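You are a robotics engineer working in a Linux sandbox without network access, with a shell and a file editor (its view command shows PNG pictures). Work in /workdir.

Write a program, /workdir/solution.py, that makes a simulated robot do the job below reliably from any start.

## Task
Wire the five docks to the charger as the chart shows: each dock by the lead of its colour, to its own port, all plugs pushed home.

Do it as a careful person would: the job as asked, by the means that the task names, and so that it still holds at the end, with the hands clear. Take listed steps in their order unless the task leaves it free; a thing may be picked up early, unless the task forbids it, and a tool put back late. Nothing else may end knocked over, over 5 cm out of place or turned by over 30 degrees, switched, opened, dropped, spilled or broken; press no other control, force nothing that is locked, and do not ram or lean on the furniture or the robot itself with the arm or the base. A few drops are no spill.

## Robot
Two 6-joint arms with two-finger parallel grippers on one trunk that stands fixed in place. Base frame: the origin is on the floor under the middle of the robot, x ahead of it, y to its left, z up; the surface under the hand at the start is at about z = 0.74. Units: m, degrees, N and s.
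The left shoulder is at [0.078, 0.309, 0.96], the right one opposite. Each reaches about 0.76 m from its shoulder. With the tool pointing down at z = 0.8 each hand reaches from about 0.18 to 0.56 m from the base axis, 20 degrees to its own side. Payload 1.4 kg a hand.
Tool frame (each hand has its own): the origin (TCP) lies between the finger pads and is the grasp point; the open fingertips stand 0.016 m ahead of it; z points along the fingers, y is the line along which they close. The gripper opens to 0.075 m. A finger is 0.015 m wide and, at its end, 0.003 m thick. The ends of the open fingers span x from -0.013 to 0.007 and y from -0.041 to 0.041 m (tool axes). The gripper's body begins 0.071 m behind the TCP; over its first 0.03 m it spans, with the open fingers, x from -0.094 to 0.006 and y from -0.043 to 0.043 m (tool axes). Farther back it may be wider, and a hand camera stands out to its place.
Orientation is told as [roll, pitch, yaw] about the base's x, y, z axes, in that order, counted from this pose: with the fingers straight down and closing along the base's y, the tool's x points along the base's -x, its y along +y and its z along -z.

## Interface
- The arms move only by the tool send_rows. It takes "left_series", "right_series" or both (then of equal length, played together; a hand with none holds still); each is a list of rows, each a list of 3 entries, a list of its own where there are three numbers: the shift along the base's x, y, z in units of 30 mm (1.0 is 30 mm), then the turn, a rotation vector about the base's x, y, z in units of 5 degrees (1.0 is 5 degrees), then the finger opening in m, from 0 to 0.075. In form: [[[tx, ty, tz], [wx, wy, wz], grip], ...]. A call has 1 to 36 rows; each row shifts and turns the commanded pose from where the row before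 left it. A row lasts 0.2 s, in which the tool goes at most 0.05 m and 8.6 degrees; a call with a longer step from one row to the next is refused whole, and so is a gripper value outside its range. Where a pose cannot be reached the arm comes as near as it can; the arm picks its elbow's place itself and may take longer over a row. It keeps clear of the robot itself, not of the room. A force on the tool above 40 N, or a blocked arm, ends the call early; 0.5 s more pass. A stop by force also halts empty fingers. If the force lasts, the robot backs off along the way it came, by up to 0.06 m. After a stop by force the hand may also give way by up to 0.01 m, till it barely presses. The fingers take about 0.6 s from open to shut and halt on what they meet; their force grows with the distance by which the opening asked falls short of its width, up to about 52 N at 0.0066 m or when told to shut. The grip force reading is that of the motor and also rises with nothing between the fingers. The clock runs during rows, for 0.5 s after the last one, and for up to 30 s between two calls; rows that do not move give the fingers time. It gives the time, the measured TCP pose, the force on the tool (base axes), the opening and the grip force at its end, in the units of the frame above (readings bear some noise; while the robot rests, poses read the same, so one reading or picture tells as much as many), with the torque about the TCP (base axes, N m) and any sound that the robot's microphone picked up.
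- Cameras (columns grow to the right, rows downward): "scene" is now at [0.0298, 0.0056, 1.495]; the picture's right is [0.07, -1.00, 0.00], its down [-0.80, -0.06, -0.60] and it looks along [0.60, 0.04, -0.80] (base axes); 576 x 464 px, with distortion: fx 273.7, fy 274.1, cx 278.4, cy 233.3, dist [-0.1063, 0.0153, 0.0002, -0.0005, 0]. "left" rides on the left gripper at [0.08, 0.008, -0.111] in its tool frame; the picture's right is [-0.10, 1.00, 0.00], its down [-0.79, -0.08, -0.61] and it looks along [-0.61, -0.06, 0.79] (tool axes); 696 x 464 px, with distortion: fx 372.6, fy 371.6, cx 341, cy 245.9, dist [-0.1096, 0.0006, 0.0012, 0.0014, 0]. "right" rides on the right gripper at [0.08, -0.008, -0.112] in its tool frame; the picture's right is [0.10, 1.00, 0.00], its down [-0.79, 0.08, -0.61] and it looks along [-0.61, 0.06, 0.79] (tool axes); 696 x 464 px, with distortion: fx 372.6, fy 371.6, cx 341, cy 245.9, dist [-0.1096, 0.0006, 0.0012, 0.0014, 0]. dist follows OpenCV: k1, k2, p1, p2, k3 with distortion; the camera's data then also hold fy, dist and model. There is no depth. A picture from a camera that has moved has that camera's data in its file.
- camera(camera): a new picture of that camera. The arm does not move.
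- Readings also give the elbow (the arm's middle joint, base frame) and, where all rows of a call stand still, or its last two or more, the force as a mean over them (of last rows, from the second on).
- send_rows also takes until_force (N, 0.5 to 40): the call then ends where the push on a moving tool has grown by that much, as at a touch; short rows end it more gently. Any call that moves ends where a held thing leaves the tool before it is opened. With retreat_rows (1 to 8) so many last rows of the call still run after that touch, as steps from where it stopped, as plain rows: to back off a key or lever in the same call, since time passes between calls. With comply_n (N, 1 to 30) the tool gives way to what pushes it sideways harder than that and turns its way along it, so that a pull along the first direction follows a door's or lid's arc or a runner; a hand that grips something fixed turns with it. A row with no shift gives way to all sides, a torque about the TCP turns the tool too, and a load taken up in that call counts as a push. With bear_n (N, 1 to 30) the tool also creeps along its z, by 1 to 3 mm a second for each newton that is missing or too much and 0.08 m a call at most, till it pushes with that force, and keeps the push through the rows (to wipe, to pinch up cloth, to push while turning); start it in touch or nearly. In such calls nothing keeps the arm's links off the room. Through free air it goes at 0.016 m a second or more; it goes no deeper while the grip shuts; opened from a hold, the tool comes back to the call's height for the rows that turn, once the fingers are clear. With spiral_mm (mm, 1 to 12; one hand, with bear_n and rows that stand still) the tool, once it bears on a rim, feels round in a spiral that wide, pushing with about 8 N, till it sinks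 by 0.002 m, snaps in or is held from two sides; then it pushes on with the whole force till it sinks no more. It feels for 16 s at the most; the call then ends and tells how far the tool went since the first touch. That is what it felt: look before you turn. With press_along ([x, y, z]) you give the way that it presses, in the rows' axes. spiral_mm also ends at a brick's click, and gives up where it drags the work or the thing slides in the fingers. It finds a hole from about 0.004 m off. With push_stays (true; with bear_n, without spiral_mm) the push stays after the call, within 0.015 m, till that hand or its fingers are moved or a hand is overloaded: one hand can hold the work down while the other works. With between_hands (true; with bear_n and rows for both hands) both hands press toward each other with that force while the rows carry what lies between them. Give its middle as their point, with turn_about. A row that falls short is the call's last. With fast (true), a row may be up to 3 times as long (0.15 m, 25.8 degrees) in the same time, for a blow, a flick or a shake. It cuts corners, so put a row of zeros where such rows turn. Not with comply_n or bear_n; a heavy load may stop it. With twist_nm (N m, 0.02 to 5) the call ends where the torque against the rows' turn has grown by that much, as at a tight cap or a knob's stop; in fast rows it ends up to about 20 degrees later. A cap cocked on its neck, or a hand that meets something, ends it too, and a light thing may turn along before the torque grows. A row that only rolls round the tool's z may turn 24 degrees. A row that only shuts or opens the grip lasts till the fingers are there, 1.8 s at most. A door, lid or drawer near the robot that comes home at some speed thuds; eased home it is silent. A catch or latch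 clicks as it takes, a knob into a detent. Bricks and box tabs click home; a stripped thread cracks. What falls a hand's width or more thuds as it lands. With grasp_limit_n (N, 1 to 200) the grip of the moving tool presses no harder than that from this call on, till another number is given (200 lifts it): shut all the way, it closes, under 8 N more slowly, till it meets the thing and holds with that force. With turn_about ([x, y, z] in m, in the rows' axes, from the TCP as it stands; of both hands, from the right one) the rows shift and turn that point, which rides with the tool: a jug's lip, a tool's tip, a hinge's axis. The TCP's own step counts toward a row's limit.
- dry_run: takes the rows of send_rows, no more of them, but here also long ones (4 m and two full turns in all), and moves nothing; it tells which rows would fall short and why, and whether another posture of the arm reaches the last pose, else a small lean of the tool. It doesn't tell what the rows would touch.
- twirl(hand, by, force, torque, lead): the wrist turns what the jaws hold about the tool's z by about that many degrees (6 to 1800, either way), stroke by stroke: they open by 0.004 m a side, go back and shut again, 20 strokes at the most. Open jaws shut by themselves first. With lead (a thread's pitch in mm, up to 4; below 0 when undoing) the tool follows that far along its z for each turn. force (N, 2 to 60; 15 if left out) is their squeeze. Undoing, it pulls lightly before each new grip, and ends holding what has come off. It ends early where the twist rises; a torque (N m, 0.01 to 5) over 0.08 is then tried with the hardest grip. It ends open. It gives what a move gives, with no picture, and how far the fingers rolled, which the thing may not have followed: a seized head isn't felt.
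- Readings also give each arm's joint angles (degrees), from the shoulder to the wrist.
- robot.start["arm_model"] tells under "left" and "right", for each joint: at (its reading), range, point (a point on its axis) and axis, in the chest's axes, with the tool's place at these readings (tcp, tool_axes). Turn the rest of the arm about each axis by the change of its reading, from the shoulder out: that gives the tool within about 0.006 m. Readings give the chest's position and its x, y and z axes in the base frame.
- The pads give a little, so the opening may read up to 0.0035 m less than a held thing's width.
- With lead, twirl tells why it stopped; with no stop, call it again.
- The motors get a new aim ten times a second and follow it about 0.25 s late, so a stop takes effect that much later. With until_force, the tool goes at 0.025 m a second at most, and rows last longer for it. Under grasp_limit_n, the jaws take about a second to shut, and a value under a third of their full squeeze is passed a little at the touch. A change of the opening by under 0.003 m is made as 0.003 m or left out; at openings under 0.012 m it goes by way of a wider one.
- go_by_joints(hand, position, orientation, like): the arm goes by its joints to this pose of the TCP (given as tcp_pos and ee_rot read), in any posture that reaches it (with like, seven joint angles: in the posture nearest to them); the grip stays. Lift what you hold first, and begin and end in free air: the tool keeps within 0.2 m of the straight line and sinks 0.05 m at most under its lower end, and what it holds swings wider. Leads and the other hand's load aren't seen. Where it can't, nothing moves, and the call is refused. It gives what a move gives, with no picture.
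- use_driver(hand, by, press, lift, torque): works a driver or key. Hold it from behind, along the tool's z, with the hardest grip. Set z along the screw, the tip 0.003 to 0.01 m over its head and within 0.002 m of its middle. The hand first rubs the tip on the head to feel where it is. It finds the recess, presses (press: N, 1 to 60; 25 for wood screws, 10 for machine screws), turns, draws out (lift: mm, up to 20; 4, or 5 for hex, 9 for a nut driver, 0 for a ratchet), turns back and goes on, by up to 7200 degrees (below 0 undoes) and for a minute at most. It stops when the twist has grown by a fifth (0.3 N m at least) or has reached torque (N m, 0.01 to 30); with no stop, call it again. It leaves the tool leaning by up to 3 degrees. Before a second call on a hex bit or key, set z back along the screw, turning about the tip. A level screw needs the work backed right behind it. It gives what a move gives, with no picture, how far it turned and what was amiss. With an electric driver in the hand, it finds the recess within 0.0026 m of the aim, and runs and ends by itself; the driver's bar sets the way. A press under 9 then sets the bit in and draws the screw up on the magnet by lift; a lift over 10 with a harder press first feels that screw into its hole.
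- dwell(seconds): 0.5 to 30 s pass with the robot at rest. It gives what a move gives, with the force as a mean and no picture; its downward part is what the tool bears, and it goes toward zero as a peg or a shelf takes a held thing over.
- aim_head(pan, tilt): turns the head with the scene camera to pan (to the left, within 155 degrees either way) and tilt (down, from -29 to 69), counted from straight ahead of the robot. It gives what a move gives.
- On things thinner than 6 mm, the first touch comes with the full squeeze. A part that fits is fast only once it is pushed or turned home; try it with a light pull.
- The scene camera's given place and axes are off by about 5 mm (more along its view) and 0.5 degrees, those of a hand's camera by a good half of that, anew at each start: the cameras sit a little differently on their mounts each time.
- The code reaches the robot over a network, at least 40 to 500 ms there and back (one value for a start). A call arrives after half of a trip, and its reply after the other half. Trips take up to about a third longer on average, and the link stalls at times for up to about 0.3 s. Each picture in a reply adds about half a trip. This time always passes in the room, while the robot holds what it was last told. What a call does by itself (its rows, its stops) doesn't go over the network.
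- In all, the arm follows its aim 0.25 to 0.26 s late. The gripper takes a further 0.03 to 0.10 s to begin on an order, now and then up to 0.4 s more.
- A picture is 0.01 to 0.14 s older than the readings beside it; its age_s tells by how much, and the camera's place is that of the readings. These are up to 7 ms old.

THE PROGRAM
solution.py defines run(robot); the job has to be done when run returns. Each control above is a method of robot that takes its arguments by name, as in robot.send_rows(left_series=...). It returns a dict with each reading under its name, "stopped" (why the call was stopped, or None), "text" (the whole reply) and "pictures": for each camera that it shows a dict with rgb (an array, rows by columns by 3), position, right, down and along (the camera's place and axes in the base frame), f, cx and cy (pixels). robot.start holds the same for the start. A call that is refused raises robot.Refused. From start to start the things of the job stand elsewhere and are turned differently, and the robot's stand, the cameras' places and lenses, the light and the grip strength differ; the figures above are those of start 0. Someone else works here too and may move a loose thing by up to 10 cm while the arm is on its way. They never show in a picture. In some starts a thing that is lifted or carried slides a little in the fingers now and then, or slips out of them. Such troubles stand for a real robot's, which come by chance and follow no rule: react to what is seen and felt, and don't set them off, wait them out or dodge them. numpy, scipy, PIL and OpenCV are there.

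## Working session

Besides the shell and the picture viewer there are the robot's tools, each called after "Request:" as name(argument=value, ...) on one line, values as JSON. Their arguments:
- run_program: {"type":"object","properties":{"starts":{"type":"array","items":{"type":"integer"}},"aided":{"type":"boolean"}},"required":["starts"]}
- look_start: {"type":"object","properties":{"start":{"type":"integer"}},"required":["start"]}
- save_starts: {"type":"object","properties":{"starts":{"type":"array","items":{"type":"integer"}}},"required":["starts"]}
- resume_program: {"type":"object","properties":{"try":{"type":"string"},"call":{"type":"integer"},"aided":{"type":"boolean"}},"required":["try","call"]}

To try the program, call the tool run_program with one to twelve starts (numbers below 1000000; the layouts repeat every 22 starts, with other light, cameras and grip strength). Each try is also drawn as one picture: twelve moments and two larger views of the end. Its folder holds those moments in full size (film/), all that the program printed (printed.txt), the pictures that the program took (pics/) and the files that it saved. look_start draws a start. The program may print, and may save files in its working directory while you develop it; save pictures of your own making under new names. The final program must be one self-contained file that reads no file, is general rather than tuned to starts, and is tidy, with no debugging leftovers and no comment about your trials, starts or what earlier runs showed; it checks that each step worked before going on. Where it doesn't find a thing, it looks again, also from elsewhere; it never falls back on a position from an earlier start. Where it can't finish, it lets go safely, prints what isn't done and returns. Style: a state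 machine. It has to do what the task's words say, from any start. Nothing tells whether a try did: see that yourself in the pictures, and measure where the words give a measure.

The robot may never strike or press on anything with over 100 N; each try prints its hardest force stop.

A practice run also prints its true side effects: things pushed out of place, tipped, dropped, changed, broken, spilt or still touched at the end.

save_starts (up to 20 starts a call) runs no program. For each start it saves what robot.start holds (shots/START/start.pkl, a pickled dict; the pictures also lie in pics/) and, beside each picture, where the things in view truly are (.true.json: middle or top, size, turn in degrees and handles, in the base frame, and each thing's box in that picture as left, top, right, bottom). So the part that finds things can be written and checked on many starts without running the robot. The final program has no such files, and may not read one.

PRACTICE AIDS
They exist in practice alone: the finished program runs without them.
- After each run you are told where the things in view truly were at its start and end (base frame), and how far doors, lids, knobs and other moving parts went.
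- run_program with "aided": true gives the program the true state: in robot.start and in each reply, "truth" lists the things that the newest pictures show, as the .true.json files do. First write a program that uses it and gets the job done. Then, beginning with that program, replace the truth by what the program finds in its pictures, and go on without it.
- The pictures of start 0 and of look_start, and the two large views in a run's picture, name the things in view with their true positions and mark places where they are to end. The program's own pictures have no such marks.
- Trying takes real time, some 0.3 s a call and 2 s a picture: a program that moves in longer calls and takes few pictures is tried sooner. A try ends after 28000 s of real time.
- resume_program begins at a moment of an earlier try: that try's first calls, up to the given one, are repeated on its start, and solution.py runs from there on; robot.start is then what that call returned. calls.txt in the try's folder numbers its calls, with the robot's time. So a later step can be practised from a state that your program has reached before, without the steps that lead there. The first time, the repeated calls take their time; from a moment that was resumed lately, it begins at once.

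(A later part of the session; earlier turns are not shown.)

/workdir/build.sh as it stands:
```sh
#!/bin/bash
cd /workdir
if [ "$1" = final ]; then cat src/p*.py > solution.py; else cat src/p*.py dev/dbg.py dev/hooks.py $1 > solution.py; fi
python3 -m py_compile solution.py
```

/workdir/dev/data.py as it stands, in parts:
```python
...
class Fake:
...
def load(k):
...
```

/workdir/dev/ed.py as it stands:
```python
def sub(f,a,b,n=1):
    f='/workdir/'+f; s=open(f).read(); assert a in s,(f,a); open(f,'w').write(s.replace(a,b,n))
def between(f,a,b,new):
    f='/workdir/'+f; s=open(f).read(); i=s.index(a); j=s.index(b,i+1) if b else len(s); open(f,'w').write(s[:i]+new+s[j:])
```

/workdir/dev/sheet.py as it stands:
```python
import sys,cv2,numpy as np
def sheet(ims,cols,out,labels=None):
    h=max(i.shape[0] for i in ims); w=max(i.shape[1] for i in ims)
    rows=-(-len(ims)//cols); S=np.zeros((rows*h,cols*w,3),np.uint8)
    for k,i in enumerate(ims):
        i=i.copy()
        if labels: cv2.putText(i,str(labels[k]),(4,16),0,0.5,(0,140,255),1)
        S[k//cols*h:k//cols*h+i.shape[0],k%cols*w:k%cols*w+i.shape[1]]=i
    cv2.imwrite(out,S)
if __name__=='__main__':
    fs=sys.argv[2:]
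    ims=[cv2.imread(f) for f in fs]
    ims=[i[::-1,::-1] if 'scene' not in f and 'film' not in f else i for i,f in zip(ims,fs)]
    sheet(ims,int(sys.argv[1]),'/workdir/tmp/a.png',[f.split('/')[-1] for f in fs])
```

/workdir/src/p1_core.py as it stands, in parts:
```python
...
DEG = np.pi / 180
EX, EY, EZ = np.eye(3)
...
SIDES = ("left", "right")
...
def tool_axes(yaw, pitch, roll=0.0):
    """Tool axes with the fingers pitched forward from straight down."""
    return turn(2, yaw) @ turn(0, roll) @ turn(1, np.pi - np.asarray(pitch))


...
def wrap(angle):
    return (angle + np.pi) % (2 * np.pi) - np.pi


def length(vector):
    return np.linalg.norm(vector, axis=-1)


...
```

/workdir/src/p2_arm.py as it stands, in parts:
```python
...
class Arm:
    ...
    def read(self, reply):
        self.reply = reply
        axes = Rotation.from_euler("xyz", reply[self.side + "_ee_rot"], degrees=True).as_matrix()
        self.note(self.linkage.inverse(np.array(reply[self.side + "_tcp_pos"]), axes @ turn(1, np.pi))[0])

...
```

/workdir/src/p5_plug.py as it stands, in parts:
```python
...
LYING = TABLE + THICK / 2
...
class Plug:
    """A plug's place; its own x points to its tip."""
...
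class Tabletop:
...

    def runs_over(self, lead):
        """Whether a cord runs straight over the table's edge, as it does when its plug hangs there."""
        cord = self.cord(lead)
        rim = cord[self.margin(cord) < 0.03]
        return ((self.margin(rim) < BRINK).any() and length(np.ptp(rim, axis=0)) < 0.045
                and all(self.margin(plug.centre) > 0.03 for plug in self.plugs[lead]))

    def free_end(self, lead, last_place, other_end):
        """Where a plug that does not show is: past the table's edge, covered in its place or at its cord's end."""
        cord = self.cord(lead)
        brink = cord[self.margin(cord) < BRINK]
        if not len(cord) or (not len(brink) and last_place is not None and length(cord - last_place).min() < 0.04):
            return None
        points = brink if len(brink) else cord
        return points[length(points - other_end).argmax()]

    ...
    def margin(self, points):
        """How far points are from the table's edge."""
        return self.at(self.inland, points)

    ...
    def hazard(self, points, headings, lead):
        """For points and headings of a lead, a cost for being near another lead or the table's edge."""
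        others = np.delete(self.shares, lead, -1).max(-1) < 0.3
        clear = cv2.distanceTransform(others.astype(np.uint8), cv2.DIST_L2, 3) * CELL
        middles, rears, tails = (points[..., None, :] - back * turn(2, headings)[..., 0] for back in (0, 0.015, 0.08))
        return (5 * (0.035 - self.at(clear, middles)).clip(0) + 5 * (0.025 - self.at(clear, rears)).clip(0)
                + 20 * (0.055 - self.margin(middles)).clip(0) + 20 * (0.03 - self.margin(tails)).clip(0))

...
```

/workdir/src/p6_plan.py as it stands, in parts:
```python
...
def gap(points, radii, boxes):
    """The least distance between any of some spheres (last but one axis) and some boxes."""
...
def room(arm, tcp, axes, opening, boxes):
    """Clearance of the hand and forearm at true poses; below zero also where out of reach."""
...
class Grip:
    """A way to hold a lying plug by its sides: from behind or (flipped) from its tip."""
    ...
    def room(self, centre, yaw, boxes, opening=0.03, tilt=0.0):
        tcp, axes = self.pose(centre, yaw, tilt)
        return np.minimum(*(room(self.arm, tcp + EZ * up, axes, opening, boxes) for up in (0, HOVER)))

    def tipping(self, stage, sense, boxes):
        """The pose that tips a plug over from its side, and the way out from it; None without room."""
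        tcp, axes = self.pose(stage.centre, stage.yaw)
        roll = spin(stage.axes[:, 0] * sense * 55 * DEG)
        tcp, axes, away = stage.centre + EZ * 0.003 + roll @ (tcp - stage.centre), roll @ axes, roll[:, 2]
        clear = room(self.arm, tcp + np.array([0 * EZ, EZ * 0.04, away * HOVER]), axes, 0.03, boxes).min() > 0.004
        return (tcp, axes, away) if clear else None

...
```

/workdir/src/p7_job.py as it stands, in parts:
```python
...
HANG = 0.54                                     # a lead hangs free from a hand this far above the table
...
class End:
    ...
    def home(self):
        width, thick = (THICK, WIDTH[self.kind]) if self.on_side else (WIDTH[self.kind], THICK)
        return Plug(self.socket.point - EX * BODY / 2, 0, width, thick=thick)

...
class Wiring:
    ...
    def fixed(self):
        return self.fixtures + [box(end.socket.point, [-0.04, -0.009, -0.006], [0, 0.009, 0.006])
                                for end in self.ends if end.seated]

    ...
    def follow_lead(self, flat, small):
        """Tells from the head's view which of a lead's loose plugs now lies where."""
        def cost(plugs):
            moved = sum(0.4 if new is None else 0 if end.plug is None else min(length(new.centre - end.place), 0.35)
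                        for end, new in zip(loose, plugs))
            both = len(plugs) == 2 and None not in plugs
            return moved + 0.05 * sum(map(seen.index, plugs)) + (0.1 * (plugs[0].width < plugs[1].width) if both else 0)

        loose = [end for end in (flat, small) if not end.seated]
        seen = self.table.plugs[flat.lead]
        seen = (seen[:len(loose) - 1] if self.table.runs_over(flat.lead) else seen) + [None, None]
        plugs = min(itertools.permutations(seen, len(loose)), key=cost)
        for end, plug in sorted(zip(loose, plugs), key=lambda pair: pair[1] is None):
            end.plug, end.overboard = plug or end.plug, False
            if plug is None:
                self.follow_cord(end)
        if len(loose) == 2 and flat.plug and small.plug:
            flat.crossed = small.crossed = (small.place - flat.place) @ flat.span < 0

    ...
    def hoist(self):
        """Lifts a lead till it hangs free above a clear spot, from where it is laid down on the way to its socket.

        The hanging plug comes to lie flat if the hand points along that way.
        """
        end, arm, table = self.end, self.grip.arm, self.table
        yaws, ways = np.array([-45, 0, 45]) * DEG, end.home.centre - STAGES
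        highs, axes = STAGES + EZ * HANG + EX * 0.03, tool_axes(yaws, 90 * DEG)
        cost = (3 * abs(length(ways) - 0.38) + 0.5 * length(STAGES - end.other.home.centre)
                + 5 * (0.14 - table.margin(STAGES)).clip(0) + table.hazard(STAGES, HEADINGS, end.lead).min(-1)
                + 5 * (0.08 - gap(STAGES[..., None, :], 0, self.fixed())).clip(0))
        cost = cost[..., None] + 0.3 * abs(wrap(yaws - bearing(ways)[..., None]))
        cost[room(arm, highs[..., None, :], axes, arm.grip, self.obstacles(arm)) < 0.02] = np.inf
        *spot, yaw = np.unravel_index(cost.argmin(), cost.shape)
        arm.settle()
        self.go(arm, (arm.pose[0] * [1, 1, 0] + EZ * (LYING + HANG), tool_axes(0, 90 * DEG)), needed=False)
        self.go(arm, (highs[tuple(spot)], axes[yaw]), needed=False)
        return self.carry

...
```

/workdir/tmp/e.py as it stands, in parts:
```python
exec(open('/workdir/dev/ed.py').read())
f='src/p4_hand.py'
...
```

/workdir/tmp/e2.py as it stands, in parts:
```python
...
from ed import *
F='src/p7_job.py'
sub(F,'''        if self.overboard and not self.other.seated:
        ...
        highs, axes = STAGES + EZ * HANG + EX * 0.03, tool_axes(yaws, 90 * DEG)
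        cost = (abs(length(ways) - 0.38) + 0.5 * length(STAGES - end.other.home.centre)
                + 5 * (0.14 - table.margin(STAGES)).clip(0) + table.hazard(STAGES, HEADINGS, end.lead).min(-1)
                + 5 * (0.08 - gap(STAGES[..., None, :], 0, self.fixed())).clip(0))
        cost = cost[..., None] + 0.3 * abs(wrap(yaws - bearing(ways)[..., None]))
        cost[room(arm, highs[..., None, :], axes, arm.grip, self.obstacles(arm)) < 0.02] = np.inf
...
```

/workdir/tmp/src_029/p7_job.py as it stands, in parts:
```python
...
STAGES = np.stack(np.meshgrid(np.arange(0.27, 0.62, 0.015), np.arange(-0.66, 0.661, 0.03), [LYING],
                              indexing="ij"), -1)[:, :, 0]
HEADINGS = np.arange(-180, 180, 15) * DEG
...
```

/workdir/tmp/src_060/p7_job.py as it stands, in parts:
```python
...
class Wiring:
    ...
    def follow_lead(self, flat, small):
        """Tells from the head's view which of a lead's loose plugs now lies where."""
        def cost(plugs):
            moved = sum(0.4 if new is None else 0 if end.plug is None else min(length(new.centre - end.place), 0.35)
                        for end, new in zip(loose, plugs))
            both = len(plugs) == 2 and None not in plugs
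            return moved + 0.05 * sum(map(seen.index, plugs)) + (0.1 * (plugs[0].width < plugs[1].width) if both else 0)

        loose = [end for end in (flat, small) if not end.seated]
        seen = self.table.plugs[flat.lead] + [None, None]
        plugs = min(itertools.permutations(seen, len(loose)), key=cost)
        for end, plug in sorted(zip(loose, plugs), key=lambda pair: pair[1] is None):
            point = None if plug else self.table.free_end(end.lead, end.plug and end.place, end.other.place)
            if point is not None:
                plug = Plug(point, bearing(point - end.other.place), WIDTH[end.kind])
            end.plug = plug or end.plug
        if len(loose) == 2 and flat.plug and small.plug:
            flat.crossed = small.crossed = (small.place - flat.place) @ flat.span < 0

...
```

```bash
cd /workdir && sed -n 1,292p src/p5_plug.py
```

```text
# ----------------------------------------------------------------------------
# Plugs: found roughly from the head, then fitted to their outline in a hand's view.
# ----------------------------------------------------------------------------

BODY, THICK = 0.027, 0.011
NOSE = BODY / 2 + 0.01                          # from the body's middle to the metal tip's end
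WIDTH = {"flat": 0.017, "small": 0.013}
FELT = {"flat": 0.016, "small": 0.012, "on its side": 0.01}     # the opening that reads in a grip
LYING = TABLE + THICK / 2
BRINK = 0.012                                   # a cord this near the table's edge runs over it
SIGNS = np.array(list(itertools.product((-1, 1), repeat=3)))
RING = np.stack([np.zeros(8), np.cos(np.arange(8) * np.pi / 4), np.sin(np.arange(8) * np.pi / 4)], -1)
BOOT = np.vstack([RING * 0.0036 - EX * x for x in (BODY / 2, BODY / 2 + 0.0085)])
ROLLS = np.arange(-75, 91, 15) * DEG
RISES = np.arange(-0.009, 0.013, 0.0002)
CORD = np.vstack([RING * 0.003 - EX * (BODY / 2 + 0.008), RING * 0.0045 - EX * 0.04 - EZ * 0.002])


class Eye:
    """Tells the leads' colours in one camera, given how it shows the docks and the table."""

    colours = tint(list(PALETTE.values()))

    def __init__(self, white, ground):
        self.white, self.ground = white, ground - white

    def restored(self, rgb):
        """Sunlight burns pink out to nearly white; gives such pixels their colour back."""
        red, green, blue = np.moveaxis(rgb, -1, 0)
        burnt = (red > 248) & (green > 180) & (green < np.minimum(red - 6.0, blue + 1.0))
        return np.where(burnt[..., None], np.float32(PALETTE["pink"] * np.exp(self.white @ TINT_AXES)), rgb)

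    def shares(self, rgb):
        """For each lead, how much of its colour each pixel has."""
        hue, colours = tint(self.restored(rgb)) - self.white - self.ground, self.colours - self.ground
        lean = hue @ colours.T / length(colours)
        return ((lean / length(colours)) * (lean == lean.max(-1, keepdims=True))
                * (lean > length(hue)[..., None] * np.cos(30 * DEG)))

    def masks(self, view):
        """For each lead, the pixels that show it."""
        masks = (self.shares(blur(view.rgb, 0.6)) > 0.42).astype(np.uint8)
        return cv2.morphologyEx(cv2.morphologyEx(masks, cv2.MORPH_OPEN, disc(1)), cv2.MORPH_CLOSE, disc(1))

    def cover(self, view, lead):
        """How much of each pixel the lead covers; not a number where another lead may hide it."""
        masks = self.masks(view)
        mask, others = masks[..., lead], np.delete(masks, lead, -1).max(-1)
        colour = np.exp(self.colours[lead] @ TINT_AXES)
        weights = (colour - colour.mean()) / np.exp(self.white @ TINT_AXES)
        chroma = self.restored(blur(view.rgb, 0.6)) @ weights.astype(np.float32)
        low, high = cv2.erode(chroma, disc(3)), cv2.dilate(chroma, disc(3))
        edge = (chroma - low) / (high - low + 1e-3)
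        cover = np.maximum(cv2.erode(mask, disc(2)), edge * cv2.dilate(mask, disc(1)))
        return np.where(cv2.dilate(cv2.morphologyEx(others, cv2.MORPH_OPEN, disc(2)), disc(2)), np.nan, cover)


class Plug:
    """A plug's place; its own x points to its tip."""

    def __init__(self, centre, yaw, width, tilt=0.0, roll=0.0, thick=THICK):
        self.centre, self.width, self.thick = np.array(centre, float), width, thick
        self.yaw, self.tilt, self.roll = wrap(yaw), tilt, roll

    @property
    def axes(self):
        return turn(2, self.yaw) @ turn(0, self.roll) @ turn(1, -self.tilt)

    @property
    def kind(self):
        return "flat" if self.width > 0.014 else "small"

    @property
    def tip(self):
        return self.centre + self.axes[:, 0] * NOSE

    @property
    def rear(self):
        return self.centre - self.axes[:, 0] * BODY / 2

    def rolled(self, roll):
        """This plug on the table, rolled about its own axis."""
        height = (self.width * abs(np.sin(roll)) + THICK * np.cos(roll)) / 2
        return Plug([*self.centre[:2], TABLE + height], self.yaw, self.width, roll=roll)

    def outline(self, view, pixels, corners):
        """How far inside the outline of a convex part each pixel is, from 0 to 1."""
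        uv = view.project(self.centre + corners @ self.axes.T)
        hull = uv[cv2.convexHull(uv.astype(np.float32), returnPoints=False)[:, 0]]
        out = (np.roll(hull, -1, 0) - hull)[:, ::-1] * [1, -1]
        out /= length(out)[:, None] + 1e-9
        return np.clip(0.5 - (pixels @ out.T - (hull * out).sum(1)).max(1) / 3, 0, 1)

    def misfit(self, view, pixels, cover, glare=False):
        """Difference between a lead's cover of some pixels and this plug's outline.

        With glare, the top face need not show the lead's colour.
        """
        half = np.array([BODY, self.width, self.thick]) / 2
        body = (SIGNS[:, None] * (half - 0.0007 * (1 - np.eye(3)))).reshape(-1, 3)
        least = solid = np.maximum(self.outline(view, pixels, body), self.outline(view, pixels, BOOT))
        most = np.maximum(solid, self.outline(view, pixels, CORD))
        if (view.origin - self.centre) @ self.axes[:, 0] > half[0]:
            metal = SIGNS * [0.005, half[1] - 0.002, 0.0028] + EX * (NOSE - 0.005)
            least = least * (1 - self.outline(view, pixels, metal))
        if glare:
            top = self.outline(view, pixels, SIGNS * [half[0], half[1] + 0.002, 0.004] + EZ * (half[2] + 0.003))
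            least, most = self.outline(view, pixels, body) * (1 - top), np.maximum(most, top)
        return cover - np.clip(cover, least, most), least


def window(view, cover, point, radius):
    """Every other pixel round a point, and the cover there."""
    r = radius * view.lens[0, 0] / max((point - view.origin) @ view.axes[:, 2], 0.08)
    rows, columns = np.indices(cover.shape)
    pixels = np.stack([columns, rows], -1)[((rows + columns) % 2 == 0) & ~np.isnan(cover)]
    pixels = pixels[length(pixels - view.project(point)) < r]
    return pixels.astype(float), cover[pixels[:, 1], pixels[:, 0]]


def fit_plug(view, cover, guess, doubt, glare=False):
    """Refines a plug in a view; doubt: of its x, y, z, yaw, width and tilt about its front edge.

    Glare goes with a view from behind, where colour outside the outline is mostly the cord.
    Gives the plug and the share of its outline that the picture contradicts.
    """
    pixels = window(view, cover, guess.centre, 0.028)

    def plug(x):
        x = (x - 1) * doubt
        new = Plug(guess.centre, guess.yaw + x[3], guess.width + x[4], guess.tilt + x[5], guess.roll, guess.thick)
        new.centre += guess.axes @ (x[:3] - EZ * np.sin(x[5]) * BODY / 2)
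        return new

    def misfit(x):
        errors = plug(x).misfit(view, *pixels, glare)[0]
        return np.r_[errors / np.hypot(1, glare * errors.clip(0) / 0.4), x - 1]

    rises = np.arange(-2.25, 2.3, 0.5) if doubt[2] else [0.0]
    tilts = [0, -1, -2, -3] if doubt[5] else [0]
    start = min((np.array([0, 0, z, 0, 0, tilt]) + 1 for z in rises for tilt in tilts), key=lambda x: length(misfit(x)))
    best = plug(least_squares(misfit, start, diff_step=1e-3, max_nfev=25, xtol=1e-3).x)
    errors, inside = best.misfit(view, *pixels, glare)
    return best, ((errors ** 2 * np.where(errors < 0, 1, 0.25)).sum() + 5) / (inside.sum() + 5)


def front_edge(view, eye, lead, plug):
    """For each rise of a plug's front edge, seen from behind: does its colour end there, and how sharply."""
    across = np.linspace(-0.27, 0.27, 13)[:, None] * plug.width
    edge = EX * (BODY / 2 - 0.001) + EZ * (plug.thick / 2 + RISES[:, None, None]) + EY * across
    strip = view.sample(view.rgb, plug.centre + edge @ plug.axes.T, cv2.INTER_CUBIC).mean(1)
    rgb = ndimage.gaussian_filter1d(strip / np.exp(eye.white @ TINT_AXES), 1.0, axis=0)
    hue, (u, v) = tint(rgb + 8), eye.colours[lead] / length(eye.colours[lead])
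    noise = 0.02 + 1 / (abs(rgb).mean(1) + 2)
    coloured = ((hue @ [u, v] - abs(hue @ [v, -u]) / 2 - noise) / 0.05).clip(0, 1)
    sharp = length(np.gradient(np.sqrt(rgb.clip(0) + 10), axis=0))
    return ndimage.convolve1d(coloured, np.sign(np.arange(-12, 13)) / 12, mode="nearest"), sharp / (sharp + 0.3)


def edge_tilt(ends, sharp):
    """The tilt that brings the front edge to the sharpest line near where the colour ends."""
    near = np.exp(-((RISES - RISES[ends.argmax()]) / 0.0015) ** 2 / 2)
    return np.arcsin(RISES[(sharp * near).argmax()] / BODY)


class Hold:
    """How a plug sits in a hand: where its rear face is, and the tool's pitch that makes it level."""

    def __init__(self, plug, tool):
        tcp, axes = tool
        self.rear, self.width, self.thick = (plug.rear - tcp) @ axes * [1, 0, 1], plug.width, plug.thick
        self.pitch = self.first_pitch = np.arcsin(axes[:, 2] @ plug.axes[:, 0])
        self.evidence = np.zeros((2, len(RISES)))

    def plug(self, tool, pitch=None):
        tcp, axes = tool
        own = axes @ tool_axes(0, self.pitch if pitch is None else pitch).T
        yaw, roll, dip = Rotation.from_matrix(own).as_euler("ZXY")
        return Plug(tcp + axes @ self.rear + own[:, 0] * BODY / 2, yaw, self.width, -dip, roll, self.thick)

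    def refit(self, view, eye, lead):
        """Takes in one more picture from the hand; gives the share of the outline that it contradicts."""
        tcp, axes = view.tool
        doubt = [0, 0.001, 0.003, 0, 0.0003, 0]
        plug, error = fit_plug(view, eye.cover(view, lead), self.plug(view.tool), doubt, glare=True)
        self.rear = (plug.rear - tcp) @ axes
        ends, sharp = front_edge(view, eye, lead, self.plug(view.tool, self.first_pitch))
        jump = (RISES - np.sin(self.first_pitch - self.pitch) * BODY) / (0.005 if self.evidence.any() else 0.014)
        self.evidence = 0.6 * self.evidence + [ends - jump ** 2, sharp]
        self.pitch = self.first_pitch - edge_tilt(*self.evidence)
        return error


def fit_from_behind(view, eye, lead, guess):
    """Fits a plug that is about to be taken from behind. A cord that arches lifts its rear."""
    cover, doubt = eye.cover(view, lead), [0.0003, 0.005, 0.002, 3 * DEG, 0.001]
    plug, error = fit_plug(view, cover, guess, doubt + [0], glare=True)
    ends, sharp = front_edge(view, eye, lead, plug)
    ends = ends - (RISES / 0.014) ** 2
    plug.centre[2] -= 0.001                     # glare makes the top face look higher
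    if ends.max() > 0.8:
        tilt, rear = edge_tilt(ends, sharp), plug.rear
        plug.tilt = tilt if tilt < -3.5 * DEG else 0.0
        plug.centre += rear - plug.rear
        return plug, error
    tilted, less = fit_plug(view, cover, guess, doubt + [8 * DEG])
    if tilted.rear[2] > guess.rear[2] + 0.0065 and less < error + 0.05:
        return tilted, less * 0.75
    return plug, error


def best_roll(view, cover, plug, rolls):
    """A twisted cord rolls its plug: tells which of some rolls fits a view best."""
    doubt = [0.003, 0.005, 0.001, 3 * DEG, 0.0003, 0]
    return min(rolls, key=lambda roll: fit_plug(view, cover, plug.rolled(roll), doubt)[1])


def table_grid(near, reach):
    """Points a millimetre apart, at the height of a lying plug's middle."""
    steps = np.arange(-reach, reach, 0.001)
    return np.stack(np.meshgrid(near[0] + steps, near[1] + steps, [LYING], indexing="ij"), -1)[:, :, 0]


def plugs_in_view(view, cover, near, reach):
    """The plugs of one lead that lie on the table within a reach of a place."""
    grid = table_grid(near, reach)
    flat = view.sample(cover, grid)
    hidden = np.isnan(flat)
    flat[hidden] = (blur(np.nan_to_num(flat), 4) / (blur(~hidden, 4) + 1e-3))[hidden] > 0.4
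    body = cv2.morphologyEx(flat, cv2.MORPH_OPEN, disc(5))
    found = []
    for at in peaks(blur(flat, 5) * cv2.dilate(cv2.erode(flat, disc(5)), disc(2)), 0.5, 22, 3):
        close = length(grid - grid[tuple(at)]) < 0.022
        centre = np.average(grid[close], 0, body[close] + 1e-9)
        pixels = window(view, cover, centre, 0.032)
        guesses = [Plug(centre, yaw, 0.015) for yaw in np.arange(0, 360, 15) * DEG]
        errors = np.array([(guess.misfit(view, *pixels)[0] ** 2).sum() for guess in guesses])
        ends = (errors.argmin(), (errors.argmin() + 12) % 24)
        plug, error = min((fit_plug(view, cover, guesses[k], [.005, .005, 0, 15 * DEG, .002, 0]) for k in ends),
                          key=lambda fit: fit[1])
        if error < 0.25 and 0.009 < plug.width < 0.02:
            found.append(plug)
    return found


class Surroundings:
    """How other leads lie round a plug, as a hand sees it from above."""

    def __init__(self, view, masks, lead, plug):
        grid = table_grid(plug.centre, 0.11)
        own = view.sample(masks[..., lead].copy(), grid)
        others = view.sample(np.delete(masks, lead, -1).max(-1), grid)
        x, y, _ = np.moveaxis((grid - plug.centre) @ plug.axes, -1, 0)
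        beside = abs(y) - plug.width / 2
        self.covered = others[(beside < -0.002) & (x > -0.02) & (x < BODY / 2)].sum() > 12
        self.flanked = others[(beside < 0.011) & (x > -0.013) & (x < 0.009)].sum() > 12
        labels = cv2.connectedComponents(own)[1]
        joined = np.isin(labels, labels[(beside < 0) & (abs(x) < BODY / 2) & (own > 0)])
        near, beyond = (cv2.dilate(part.astype(np.uint8), disc(10)) for part in (joined, own & ~joined))
        self.pinned = (near & beyond & others)[np.hypot(x, y) < 0.1].sum() > 12


def cord_pieces(view, masks, lead, near):
    """Straight pieces of a lead's cord round a place, each with its distance from any other lead or plug."""
    grid = table_grid(near, 0.16) - EZ * 0.003
    own = view.sample(masks[..., lead].copy(), grid)
    others = view.sample(np.delete(masks, lead, -1).max(-1), grid) | cv2.morphologyEx(own, cv2.MORPH_OPEN, disc(4))
    clear = cv2.distanceTransform(1 - others, cv2.DIST_L2, 3) * 0.001
    points = grid[own > 0]
    for point, free in zip(points[::25], clear[own > 0][::25]):
        piece = points[length(points - point) < 0.014]
        if len(piece) > 40 and free > 0.005:
            _, spread, directions = np.linalg.svd(piece - piece.mean(0), full_matrices=False)
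            if spread[1] < 0.27 * spread[0]:
                yield Plug(piece.mean(0), bearing(directions[0]), 0.007), free


def largest_part(mask):
    """The largest part of a table map, closed over the cords that cross it, and its convex hull."""
    closed = cv2.morphologyEx(mask.astype(np.uint8), cv2.MORPH_CLOSE, disc(5))
    parts = blobs(cv2.morphologyEx(closed, cv2.MORPH_OPEN, disc(8)), 1)
    if not parts:
        raise Setback("no table in view")
    part = np.zeros_like(closed)
    part[parts[0][:, 1], parts[0][:, 0]] = 1
    return part, cv2.fillConvexPoly(part.copy(), cv2.convexHull(parts[0].astype(np.int32)), 1)


def first_row(mask):
    """Where most of a mask's columns begin."""
```

```bash
cd /workdir && python3 - <<'E'
exec(open('/workdir/dev/data.py').read())
D=pickle.load(open('/workdir/runs/082_start410/log.pkl','rb'))
arm=Arm(Fake(D['start']),'right'); arm.model=D['models']['right']
yaws=np.arange(-120,121,15)
print(' '*22,' '.join('%4d'%y for y in yaws))
for z in (1.28,1.22):
 for pitch in (100,90,75,60,45):
  for x,y in ((0.42,-0.55),(0.42,-0.15),(0.48,-0.15),(0.42,0.05)):
    ax=tool_axes(yaws*DEG,pitch*DEG)
    r=room(arm,np.array([x,y,z]),ax,0.0,[])
    print('z%.2f p%3d (%.2f,%5.2f)'%(z,pitch,x,y),' '.join('   #' if v>0.02 else '   .' for v in r))
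E
sed -n '/^def tool_axes/,/^def /p' src/p1_core.py
```

```text
                       -120 -105  -90  -75  -60  -45  -30  -15    0   15   30   45   60   75   90  105  120
z1.28 p100 (0.42,-0.55)    .    .    #    #    #    #    #    #    #    #    .    .    .    .    .    .    .
z1.28 p100 (0.42,-0.15)    .    .    .    .    .    .    #    #    #    #    #    #    #    #    .    .    .
z1.28 p100 (0.48,-0.15)    .    .    .    .    .    .    #    #    #    #    #    #    #    #    .    .    .
z1.28 p100 (0.42, 0.05)    .    .    .    .    .    .    .    #    #    #    #    #    #    #    #    #    .
z1.28 p 90 (0.42,-0.55)    .    .    #    #    #    #    #    #    #    #    .    .    .    .    .    .    .
z1.28 p 90 (0.42,-0.15)    .    .    .    .    .    .    #    #    #    #    #    #    #    #    .    .    .
z1.28 p 90 (0.48,-0.15)    .    .    .    .    .    .    #    #    #    #    #    #    #    #    .    .    .
z1.28 p 90 (0.42, 0.05)    .    .    .    .    .    .    .    #    #    #    #    #    #    #    #    #    .
z1.28 p 75 (0.42,-0.55)    .    .    .    #    #    #    #    #    #    .    .    .    .    .    .    .    .
z1.28 p 75 (0.42,-0.15)    .    .    .    .    .    .    .    #    #    #    #    #    #    .    .    .    .
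z1.28 p 75 (0.48,-0.15)    .    .    .    .    .    .    .    #    #    #    #    #    #    .    .    .    .
z1.28 p 75 (0.42, 0.05)    .    .    .    .    .    .    .    .    .    .    #    #    #    .    .    .    .
z1.28 p 60 (0.42,-0.55)    .    .    .    .    .    .    .    .    .    .    .    .    .    .    .    .    .
z1.28 p 60 (0.42,-0.15)    .    .    .    .    .    .    .    .    .    #    #    .    .    .    .    .    .
z1.28 p 60 (0.48,-0.15)    .    .    .    .    .    .    .    .    .    .    .    .    .    .    .    .    .
z1.28 p 60 (0.42, 0.05)    .    .    .    .    .    .    .    .    .    .    .    .    .    .    .    .    .
z1.28 p 45 (0.42,-0.55)    .    .    .    .    .    .    .    .    .    .    .    .    .    .    .    .    .
z1.28 p 45 (0.42,-0.15)    .    .    .    .    .    .    .    .    .    .    .    .    .    .    .    .    .
z1.28 p 45 (0.48,-0.15)    .    .    .    .    .    .    .    .    .    .    .    .    .    .    .    .    .
z1.28 p 45 (0.42, 0.05)    .    .    .    .    .    .    .    .    .    .    .    .    .    .    .    .    .
z1.22 p100 (0.42,-0.55)    .    .    #    #    #    #    #    #    #    #    .    .    .    .    .    .    .
z1.22 p100 (0.42,-0.15)    .    .    .    .    .    .    #    #    #    #    #    #    #    #    .    .    .
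z1.22 p100 (0.48,-0.15)    .    .    .    .    .    .    #    #    #    #    #    #    #    #    .    .    .
z1.22 p100 (0.42, 0.05)    .    .    .    .    .    .    .    #    #    #    #    #    #    #    #    #    .
z1.22 p 90 (0.42,-0.55)    .    .    #    #    #    #    #    #    #    #    .    .    .    .    .    .    .
z1.22 p 90 (0.42,-0.15)    .    .    .    .    .    .    #    #    #    #    #    #    #    #    .    .    .
z1.22 p 90 (0.48,-0.15)    .    .    .    .    .    .    #    #    #    #    #    #    #    #    .    .    .
z1.22 p 90 (0.42, 0.05)    .    .    .    .    .    .    .    #    #    #    #    #    #    #    #    #    .
z1.22 p 75 (0.42,-0.55)    .    .    #    #    #    #    #    #    #    #    .    .    .    .    .    .    .
z1.22 p 75 (0.42,-0.15)    .    .    .    .    .    .    #    #    #    #    #    #    #    #    .    .    .
z1.22 p 75 (0.48,-0.15)    .    .    .    .    .    .    #    #    #    #    #    #    #    #    .    .    .
z1.22 p 75 (0.42, 0.05)    .    .    .    .    .    .    .    .    #    #    #    #    #    #    #    .    .
z1.22 p 60 (0.42,-0.55)    .    .    .    #    #    #    #    #    #    .    .    .    .    .    .    .    .
z1.22 p 60 (0.42,-0.15)    .    .    .    .    .    .    .    #    #    #    #    #    #    .    .    .    .
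z1.22 p 60 (0.48,-0.15)    .    .    .    .    .    .    .    #    #    #    #    #    .    .    .    .    .
z1.22 p 60 (0.42, 0.05)    .    .    .    .    .    .    .    .    .    .    .    #    .    .    .    .    .
z1.22 p 45 (0.42,-0.55)    .    .    .    .    .    .    .    .    .    .    .    .    .    .    .    .    .
z1.22 p 45 (0.42,-0.15)    .    .    .    .    .    .    .    .    .    .    .    .    .    .    .    .    .
z1.22 p 45 (0.48,-0.15)    .    .    .    .    .    .    .    .    .    .    .    .    .    .    .    .    .
z1.22 p 45 (0.42, 0.05)    .    .    .    .    .    .    .    .    .    .    .    .    .    .    .    .    .
def tool_axes(yaw, pitch, roll=0.0):
    """Tool axes with the fingers pitched forward from straight down."""
    return turn(2, yaw) @ turn(0, roll) @ turn(1, np.pi - np.asarray(pitch))


def spin(vector):
```

```bash
cd /workdir && cat > tmp/t3.py <<'E'
exec(open('/workdir/dev/data.py').read())
import time
D=pickle.load(open('/workdir/runs/082_start413/log.pkl','rb'))
arms={s:Arm(Fake(D['start']),s) for s in SIDES}
for s in SIDES: arms[s].model=D['models'][s]
boxes=[r for r in D['log'] if r['what']=='head'][-1]['boxes']
yaws=np.arange(-180,180,15)
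print(' '*30,' '.join('%4d'%y for y in yaws))
t=time.time();n=0
for x,y in ((0.33,-0.5),(0.375,-0.36),(0.42,-0.54),(0.36,-0.15),(0.42,0.0)):
  for pitch,flip in ((0,0),(28,0),(0,1),(28,1)):
    g=Grip(arms['right'],pitch*DEG,0,bool(flip)); row=[]
    for yw in yaws:
        st=Plug([x,y,LYING],yw*DEG,0.017)
        ok=g.room(st.centre,st.yaw,boxes)>0.006
        row.append(('.' if not ok else ''.join(c for c,s in (('+',1),('-',-1)) if g.tipping(st,s,boxes)) or 'o').rjust(4)); n+=1
    print('(%.2f,%5.2f) pitch %2d flip %d   '%(x,y,pitch,flip),' '.join(row))
print((time.time()-t)/n)
E
python3 tmp/t3.py; grep -ah "tip-\?1" /dev/null; for r in $(ls runs | grep -E '^0(6[0-9]|7[0-8])_'); do [ -f runs/$r/printed.txt ] && python3 dev/brief.py $r 2>/dev/null | grep -a "tip-\?1" | awk -v r=$r '{for(i=1;i<=NF;i++) if($i ~ /^tip-?1$/) s=s" "$1":"substr($i,4)} END{if(s) print r, s}'; done
```

```text
                               -180 -165 -150 -135 -120 -105  -90  -75  -60  -45  -30  -15    0   15   30   45   60   75   90  105  120  135  150  165
(0.33,-0.50) pitch  0 flip 0       .    .    o    o    o    o    o    o    o    o    o    o    o    o    o    o    o    o    .    .    .    .    .    .
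(0.33,-0.50) pitch 28 flip 0       .    .    .    .    o    o    o    o    o    o    o    o    -    o    o    o    o    .    .    .    .    .    .    .
(0.33,-0.50) pitch  0 flip 1       o    o    o    o    o    o    .    .    .    .    .    .    .    .    o    o    o    o    o    o    o    o    o    o
(0.33,-0.50) pitch 28 flip 1       +    o    o    o    o    .    .    .    .    .    .    .    .    .    .    .    o    o    o    o    o    o    o    o
(0.38,-0.36) pitch  0 flip 0       .    .    .    .    .    .    .    .    .    .    .    .    .    .    .    .    .    .    .    .    .    .    .    .
(0.38,-0.36) pitch 28 flip 0       .    .    .    .    .    .    .    .    o    +    +    +    .    .    .    .    .    .    .    .    .    .    .    .
(0.38,-0.36) pitch  0 flip 1       .    .    .    .    .    .    .    .    .    .    .    .    .    .    .    .    .    .    .    .    .    .    .    .
(0.38,-0.36) pitch 28 flip 1       .    .    .    .    .    .    .    .    .    .    .    .    .    .    .    .    .    .    .    .    o    -    -    -
(0.42,-0.54) pitch  0 flip 0       .    .    o    +    +    +    +    o    o    o    o    o    o    o    o    o    -    -    .    .    .    .    .    .
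(0.42,-0.54) pitch 28 flip 0       .    .    .    o    .    .    +    +    +    o    o    o    o    -    -    -    -    .    .    .    .    .    .    .
(0.42,-0.54) pitch  0 flip 1       o    o    o    o    +    +    .    .    .    .    .    .    .    .    o    -    -    -    -    o    o    o    o    o
(0.42,-0.54) pitch 28 flip 1       o    +    +    +    +    .    .    .    .    .    .    .    .    .    .    o    .    .    -    -    -    o    o    o
(0.36,-0.15) pitch  0 flip 0       .    .    .    .    .    .    o    o    o    +    o    o    o    o    -    o    o    o    o    o    o    o    .    .
(0.36,-0.15) pitch 28 flip 0       .    .    .    .    .    .    .    o    o    o    o    +    -    -    o    o    o    o    o    o    .    .    .    .
(0.36,-0.15) pitch  0 flip 1       o    o    +    o    o    o    o    o    o    o    .    .    .    .    .    .    .    .    o    o    o    -    o    o
(0.36,-0.15) pitch 28 flip 1       +    +    o    o    o    o    o    o    .    .    .    .    .    .    .    .    .    .    .    o    o    o    o    -
(0.42, 0.00) pitch  0 flip 0       .    .    .    .    .    .    .    +    +    +    +    .    o    o    o    o    -    -    -    -    -    -    -    .
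(0.42, 0.00) pitch 28 flip 0       .    .    .    .    .    .    .    .    +    +    +    +    +    +    -    -    -    -    -    -    -    o    .    .
(0.42, 0.00) pitch  0 flip 1       o    o    o    o    +    +    +    +    +    +    +    .    .    .    .    .    .    .    .    -    -    -    -    .
(0.42, 0.00) pitch 28 flip 1       -    -    +    +    +    +    +    +    +    o    .    .    .    .    .    .    .    .    .    .    -    -    -    -
0.0036963005860646565
060_start243  Bf:-1 Bf:1
060_start249  Rs:-1 Rs:1
060_start253  Bf:-1
060_start254  Bf:-1
060_start255  Bf:-1
067_start419  Yf:-1 Yf:-1 Yf:-1
067_start464  Pf:-1 Pf:-1 Pf:-1 Pf:-1
067_start466  Rf:-1 Rf:-1 Gf:-1
067_start477  Pf:-1 Pf:1 Pf:-1 Pf:1 Pf:-1
067_start498  Bf:-1
072_start508  Bf:-1 Bf:1
072_start513  Rs:-1 Rs:1
072_start514  Bf:-1
075_start527  Bf:-1
075_start557  Rs:-1 Rs:1
075_start559  Bf:-1 Bf:1
075_start566  Gf:-1
075_start571  Bf:-1 Gf:-1 Gf:1 Gf:1 Gf:1 Gf:1 Gf:-1 Gf:-1 Gf:-1 Gf:1
076_start527  Bf:-1 Bf:1
077_start584  Bf:-1
077_start585  Bf:-1 Bf:1
077_start590  Bf:1
077_start593  Bf:-1
078_start527  Bf:-1 Gf:-1 Gf:-1
078_start590  Bf:-1 Bf:1 Bf:-1
078_start597  Bf:-1
078_start598  Bf:-1 Bf:1
078_start601  Rs:-1 Rs:1
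078_start603  Bf:-1 Bf:1 Bf:-1
```

```bash
cd /workdir && python3 - <<'E'
exec(open('dev/ed.py').read())
between_=open('src/p5_plug.py').read()
a=between_.index('    def runs_over(self, lead):'); b=between_.index('    def free_end(')
open('src/p5_plug.py','w').write(between_[:a]+between_[b:])
sub('src/p7_job.py','''        seen = self.table.plugs[flat.lead]
        seen = (seen[:len(loose) - 1] if self.table.runs_over(flat.lead) else seen) + [None, None]
''','''        seen = self.table.plugs[flat.lead] + [None, None]
''')
sub('src/p7_job.py','''        yaws, ways = np.array([-45, 0, 45]) * DEG, end.home.centre - STAGES
        highs, axes = STAGES + EZ * HANG + EX * 0.03, tool_axes(yaws, 90 * DEG)
        cost = (3 * abs(length(ways) - 0.38) + 0.5 * length(STAGES - end.other.home.centre)
''','''        yaws, ways = np.arange(-60, 61, 15) * DEG, end.home.centre - STAGES
        highs, axes = STAGES + EZ * HANG + EX * 0.03, tool_axes(yaws, 90 * DEG)
        cost = (abs(length(ways) - 0.38) + 5 * (0.22 - length(ways)).clip(0) + length(STAGES - end.other.home.centre) / 2
''')
sub('src/p7_job.py','''cost[..., None] + 0.3 * abs(wrap(yaws''','''cost[..., None] + 0.5 * abs(wrap(yaws''')
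E
awk 'length>120' src/*.py; sed -n '/def hoist/,/def resting_pose/p' src/p7_job.py; for r in 080 081; do for d in runs/${r}_*; do echo -n "$d: "; python3 dev/brief.py $(basename $d) | grep -ao "HIGH \[[^]]*\] yaw -\?[0-9]*" | tr '\n' ';'; python3 dev/brief.py $(basename $d) | grep -ao "THROW [A-Za-z]*" | tr '\n' ' ';  python3 dev/brief.py $(basename $d) | grep -ac "tip-\?1"; done; done
```

```text
        cost = (abs(length(ways) - 0.38) + 5 * (0.22 - length(ways)).clip(0) + length(STAGES - end.other.home.centre) / 2
    def hoist(self):
        """Lifts a lead till it hangs free above a clear spot, from where it is laid down on the way to its socket.

        The hanging plug comes to lie flat if the hand points along that way.
        """
        end, arm, table = self.end, self.grip.arm, self.table
        yaws, ways = np.arange(-60, 61, 15) * DEG, end.home.centre - STAGES
        highs, axes = STAGES + EZ * HANG + EX * 0.03, tool_axes(yaws, 90 * DEG)
        cost = (abs(length(ways) - 0.38) + 5 * (0.22 - length(ways)).clip(0) + length(STAGES - end.other.home.centre) / 2
                + 5 * (0.14 - table.margin(STAGES)).clip(0) + table.hazard(STAGES, HEADINGS, end.lead).min(-1)
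                + 5 * (0.08 - gap(STAGES[..., None, :], 0, self.fixed())).clip(0))
        cost = cost[..., None] + 0.5 * abs(wrap(yaws - bearing(ways)[..., None]))
        cost[room(arm, highs[..., None, :], axes, arm.grip, self.obstacles(arm)) < 0.02] = np.inf
        *spot, yaw = np.unravel_index(cost.argmin(), cost.shape)
        arm.settle()
        self.go(arm, (arm.pose[0] * [1, 1, 0] + EZ * (LYING + HANG), tool_axes(0, 90 * DEG)), needed=False)
        self.go(arm, (highs[tuple(spot)], axes[yaw]), needed=False)
        return self.carry

    def resting_pose(self):
runs/080_start402: THROW Pf 1
runs/080_start403: THROW Bf 3
runs/080_start407: THROW Rf 7
runs/080_start409: THROW Yf 0
runs/080_start413: THROW Pf 3
runs/080_start414: THROW Yf 0
runs/080_start415: THROW Rf 12
runs/080_start417: THROW Rf THROW END 0
runs/081_start402: THROW Pf THROW END 0
runs/081_start404: HIGH [0.42 0.3 1.28] yaw 45;THROW Gf 4
runs/081_start408: HIGH [0.42 -0.09 1.28] yaw 0;THROW Pf 0
runs/081_start410: HIGH [0.48 -0.18 1.28] yaw -45;THROW Rf 0
runs/081_start413: HIGH [0.42 -0.15 1.29] yaw 0;THROW Pf 1
runs/081_start415: HIGH [0.51 -0.15 1.28] yaw -45;THROW Rf 12
runs/081_start416: HIGH [0.45 -0.18 1.28] yaw -45;THROW Yf 0
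runs/081_start418: HIGH [0.53 -0.15 1.28] yaw -45;THROW Rf 0
```

```bash
cd /workdir && python3 - <<'E'
exec(open('dev/ed.py').read())
sub('src/p7_job.py','''        cost = (abs(length(ways) - 0.38) + 5 * (0.22 - length(ways)).clip(0) + length(STAGES - end.other.home.centre) / 2
                + 5 * (0.14 - table.margin(STAGES)).clip(0) + table.hazard(STAGES, HEADINGS, end.lead).min(-1)
                + 5 * (0.08 - gap(STAGES[..., None, :], 0, self.fixed())).clip(0))
''','''        cost = (abs(length(ways) - 0.38) + 0.5 * length(STAGES - end.other.home.centre)
                + 5 * (0.14 - table.margin(STAGES)).clip(0) + table.hazard(STAGES, HEADINGS, end.lead).min(-1)
                + 5 * (0.08 - gap(STAGES[..., None, :], 0, self.fixed())).clip(0) + 5 * (0.22 - length(ways)).clip(0))
''')
E
awk 'length>120' src/*.py; ./build.sh dev/x13.py; df -h /workdir | tail -1
```

```text
/dev/vda        252G  5.4G   76G   7% /
```

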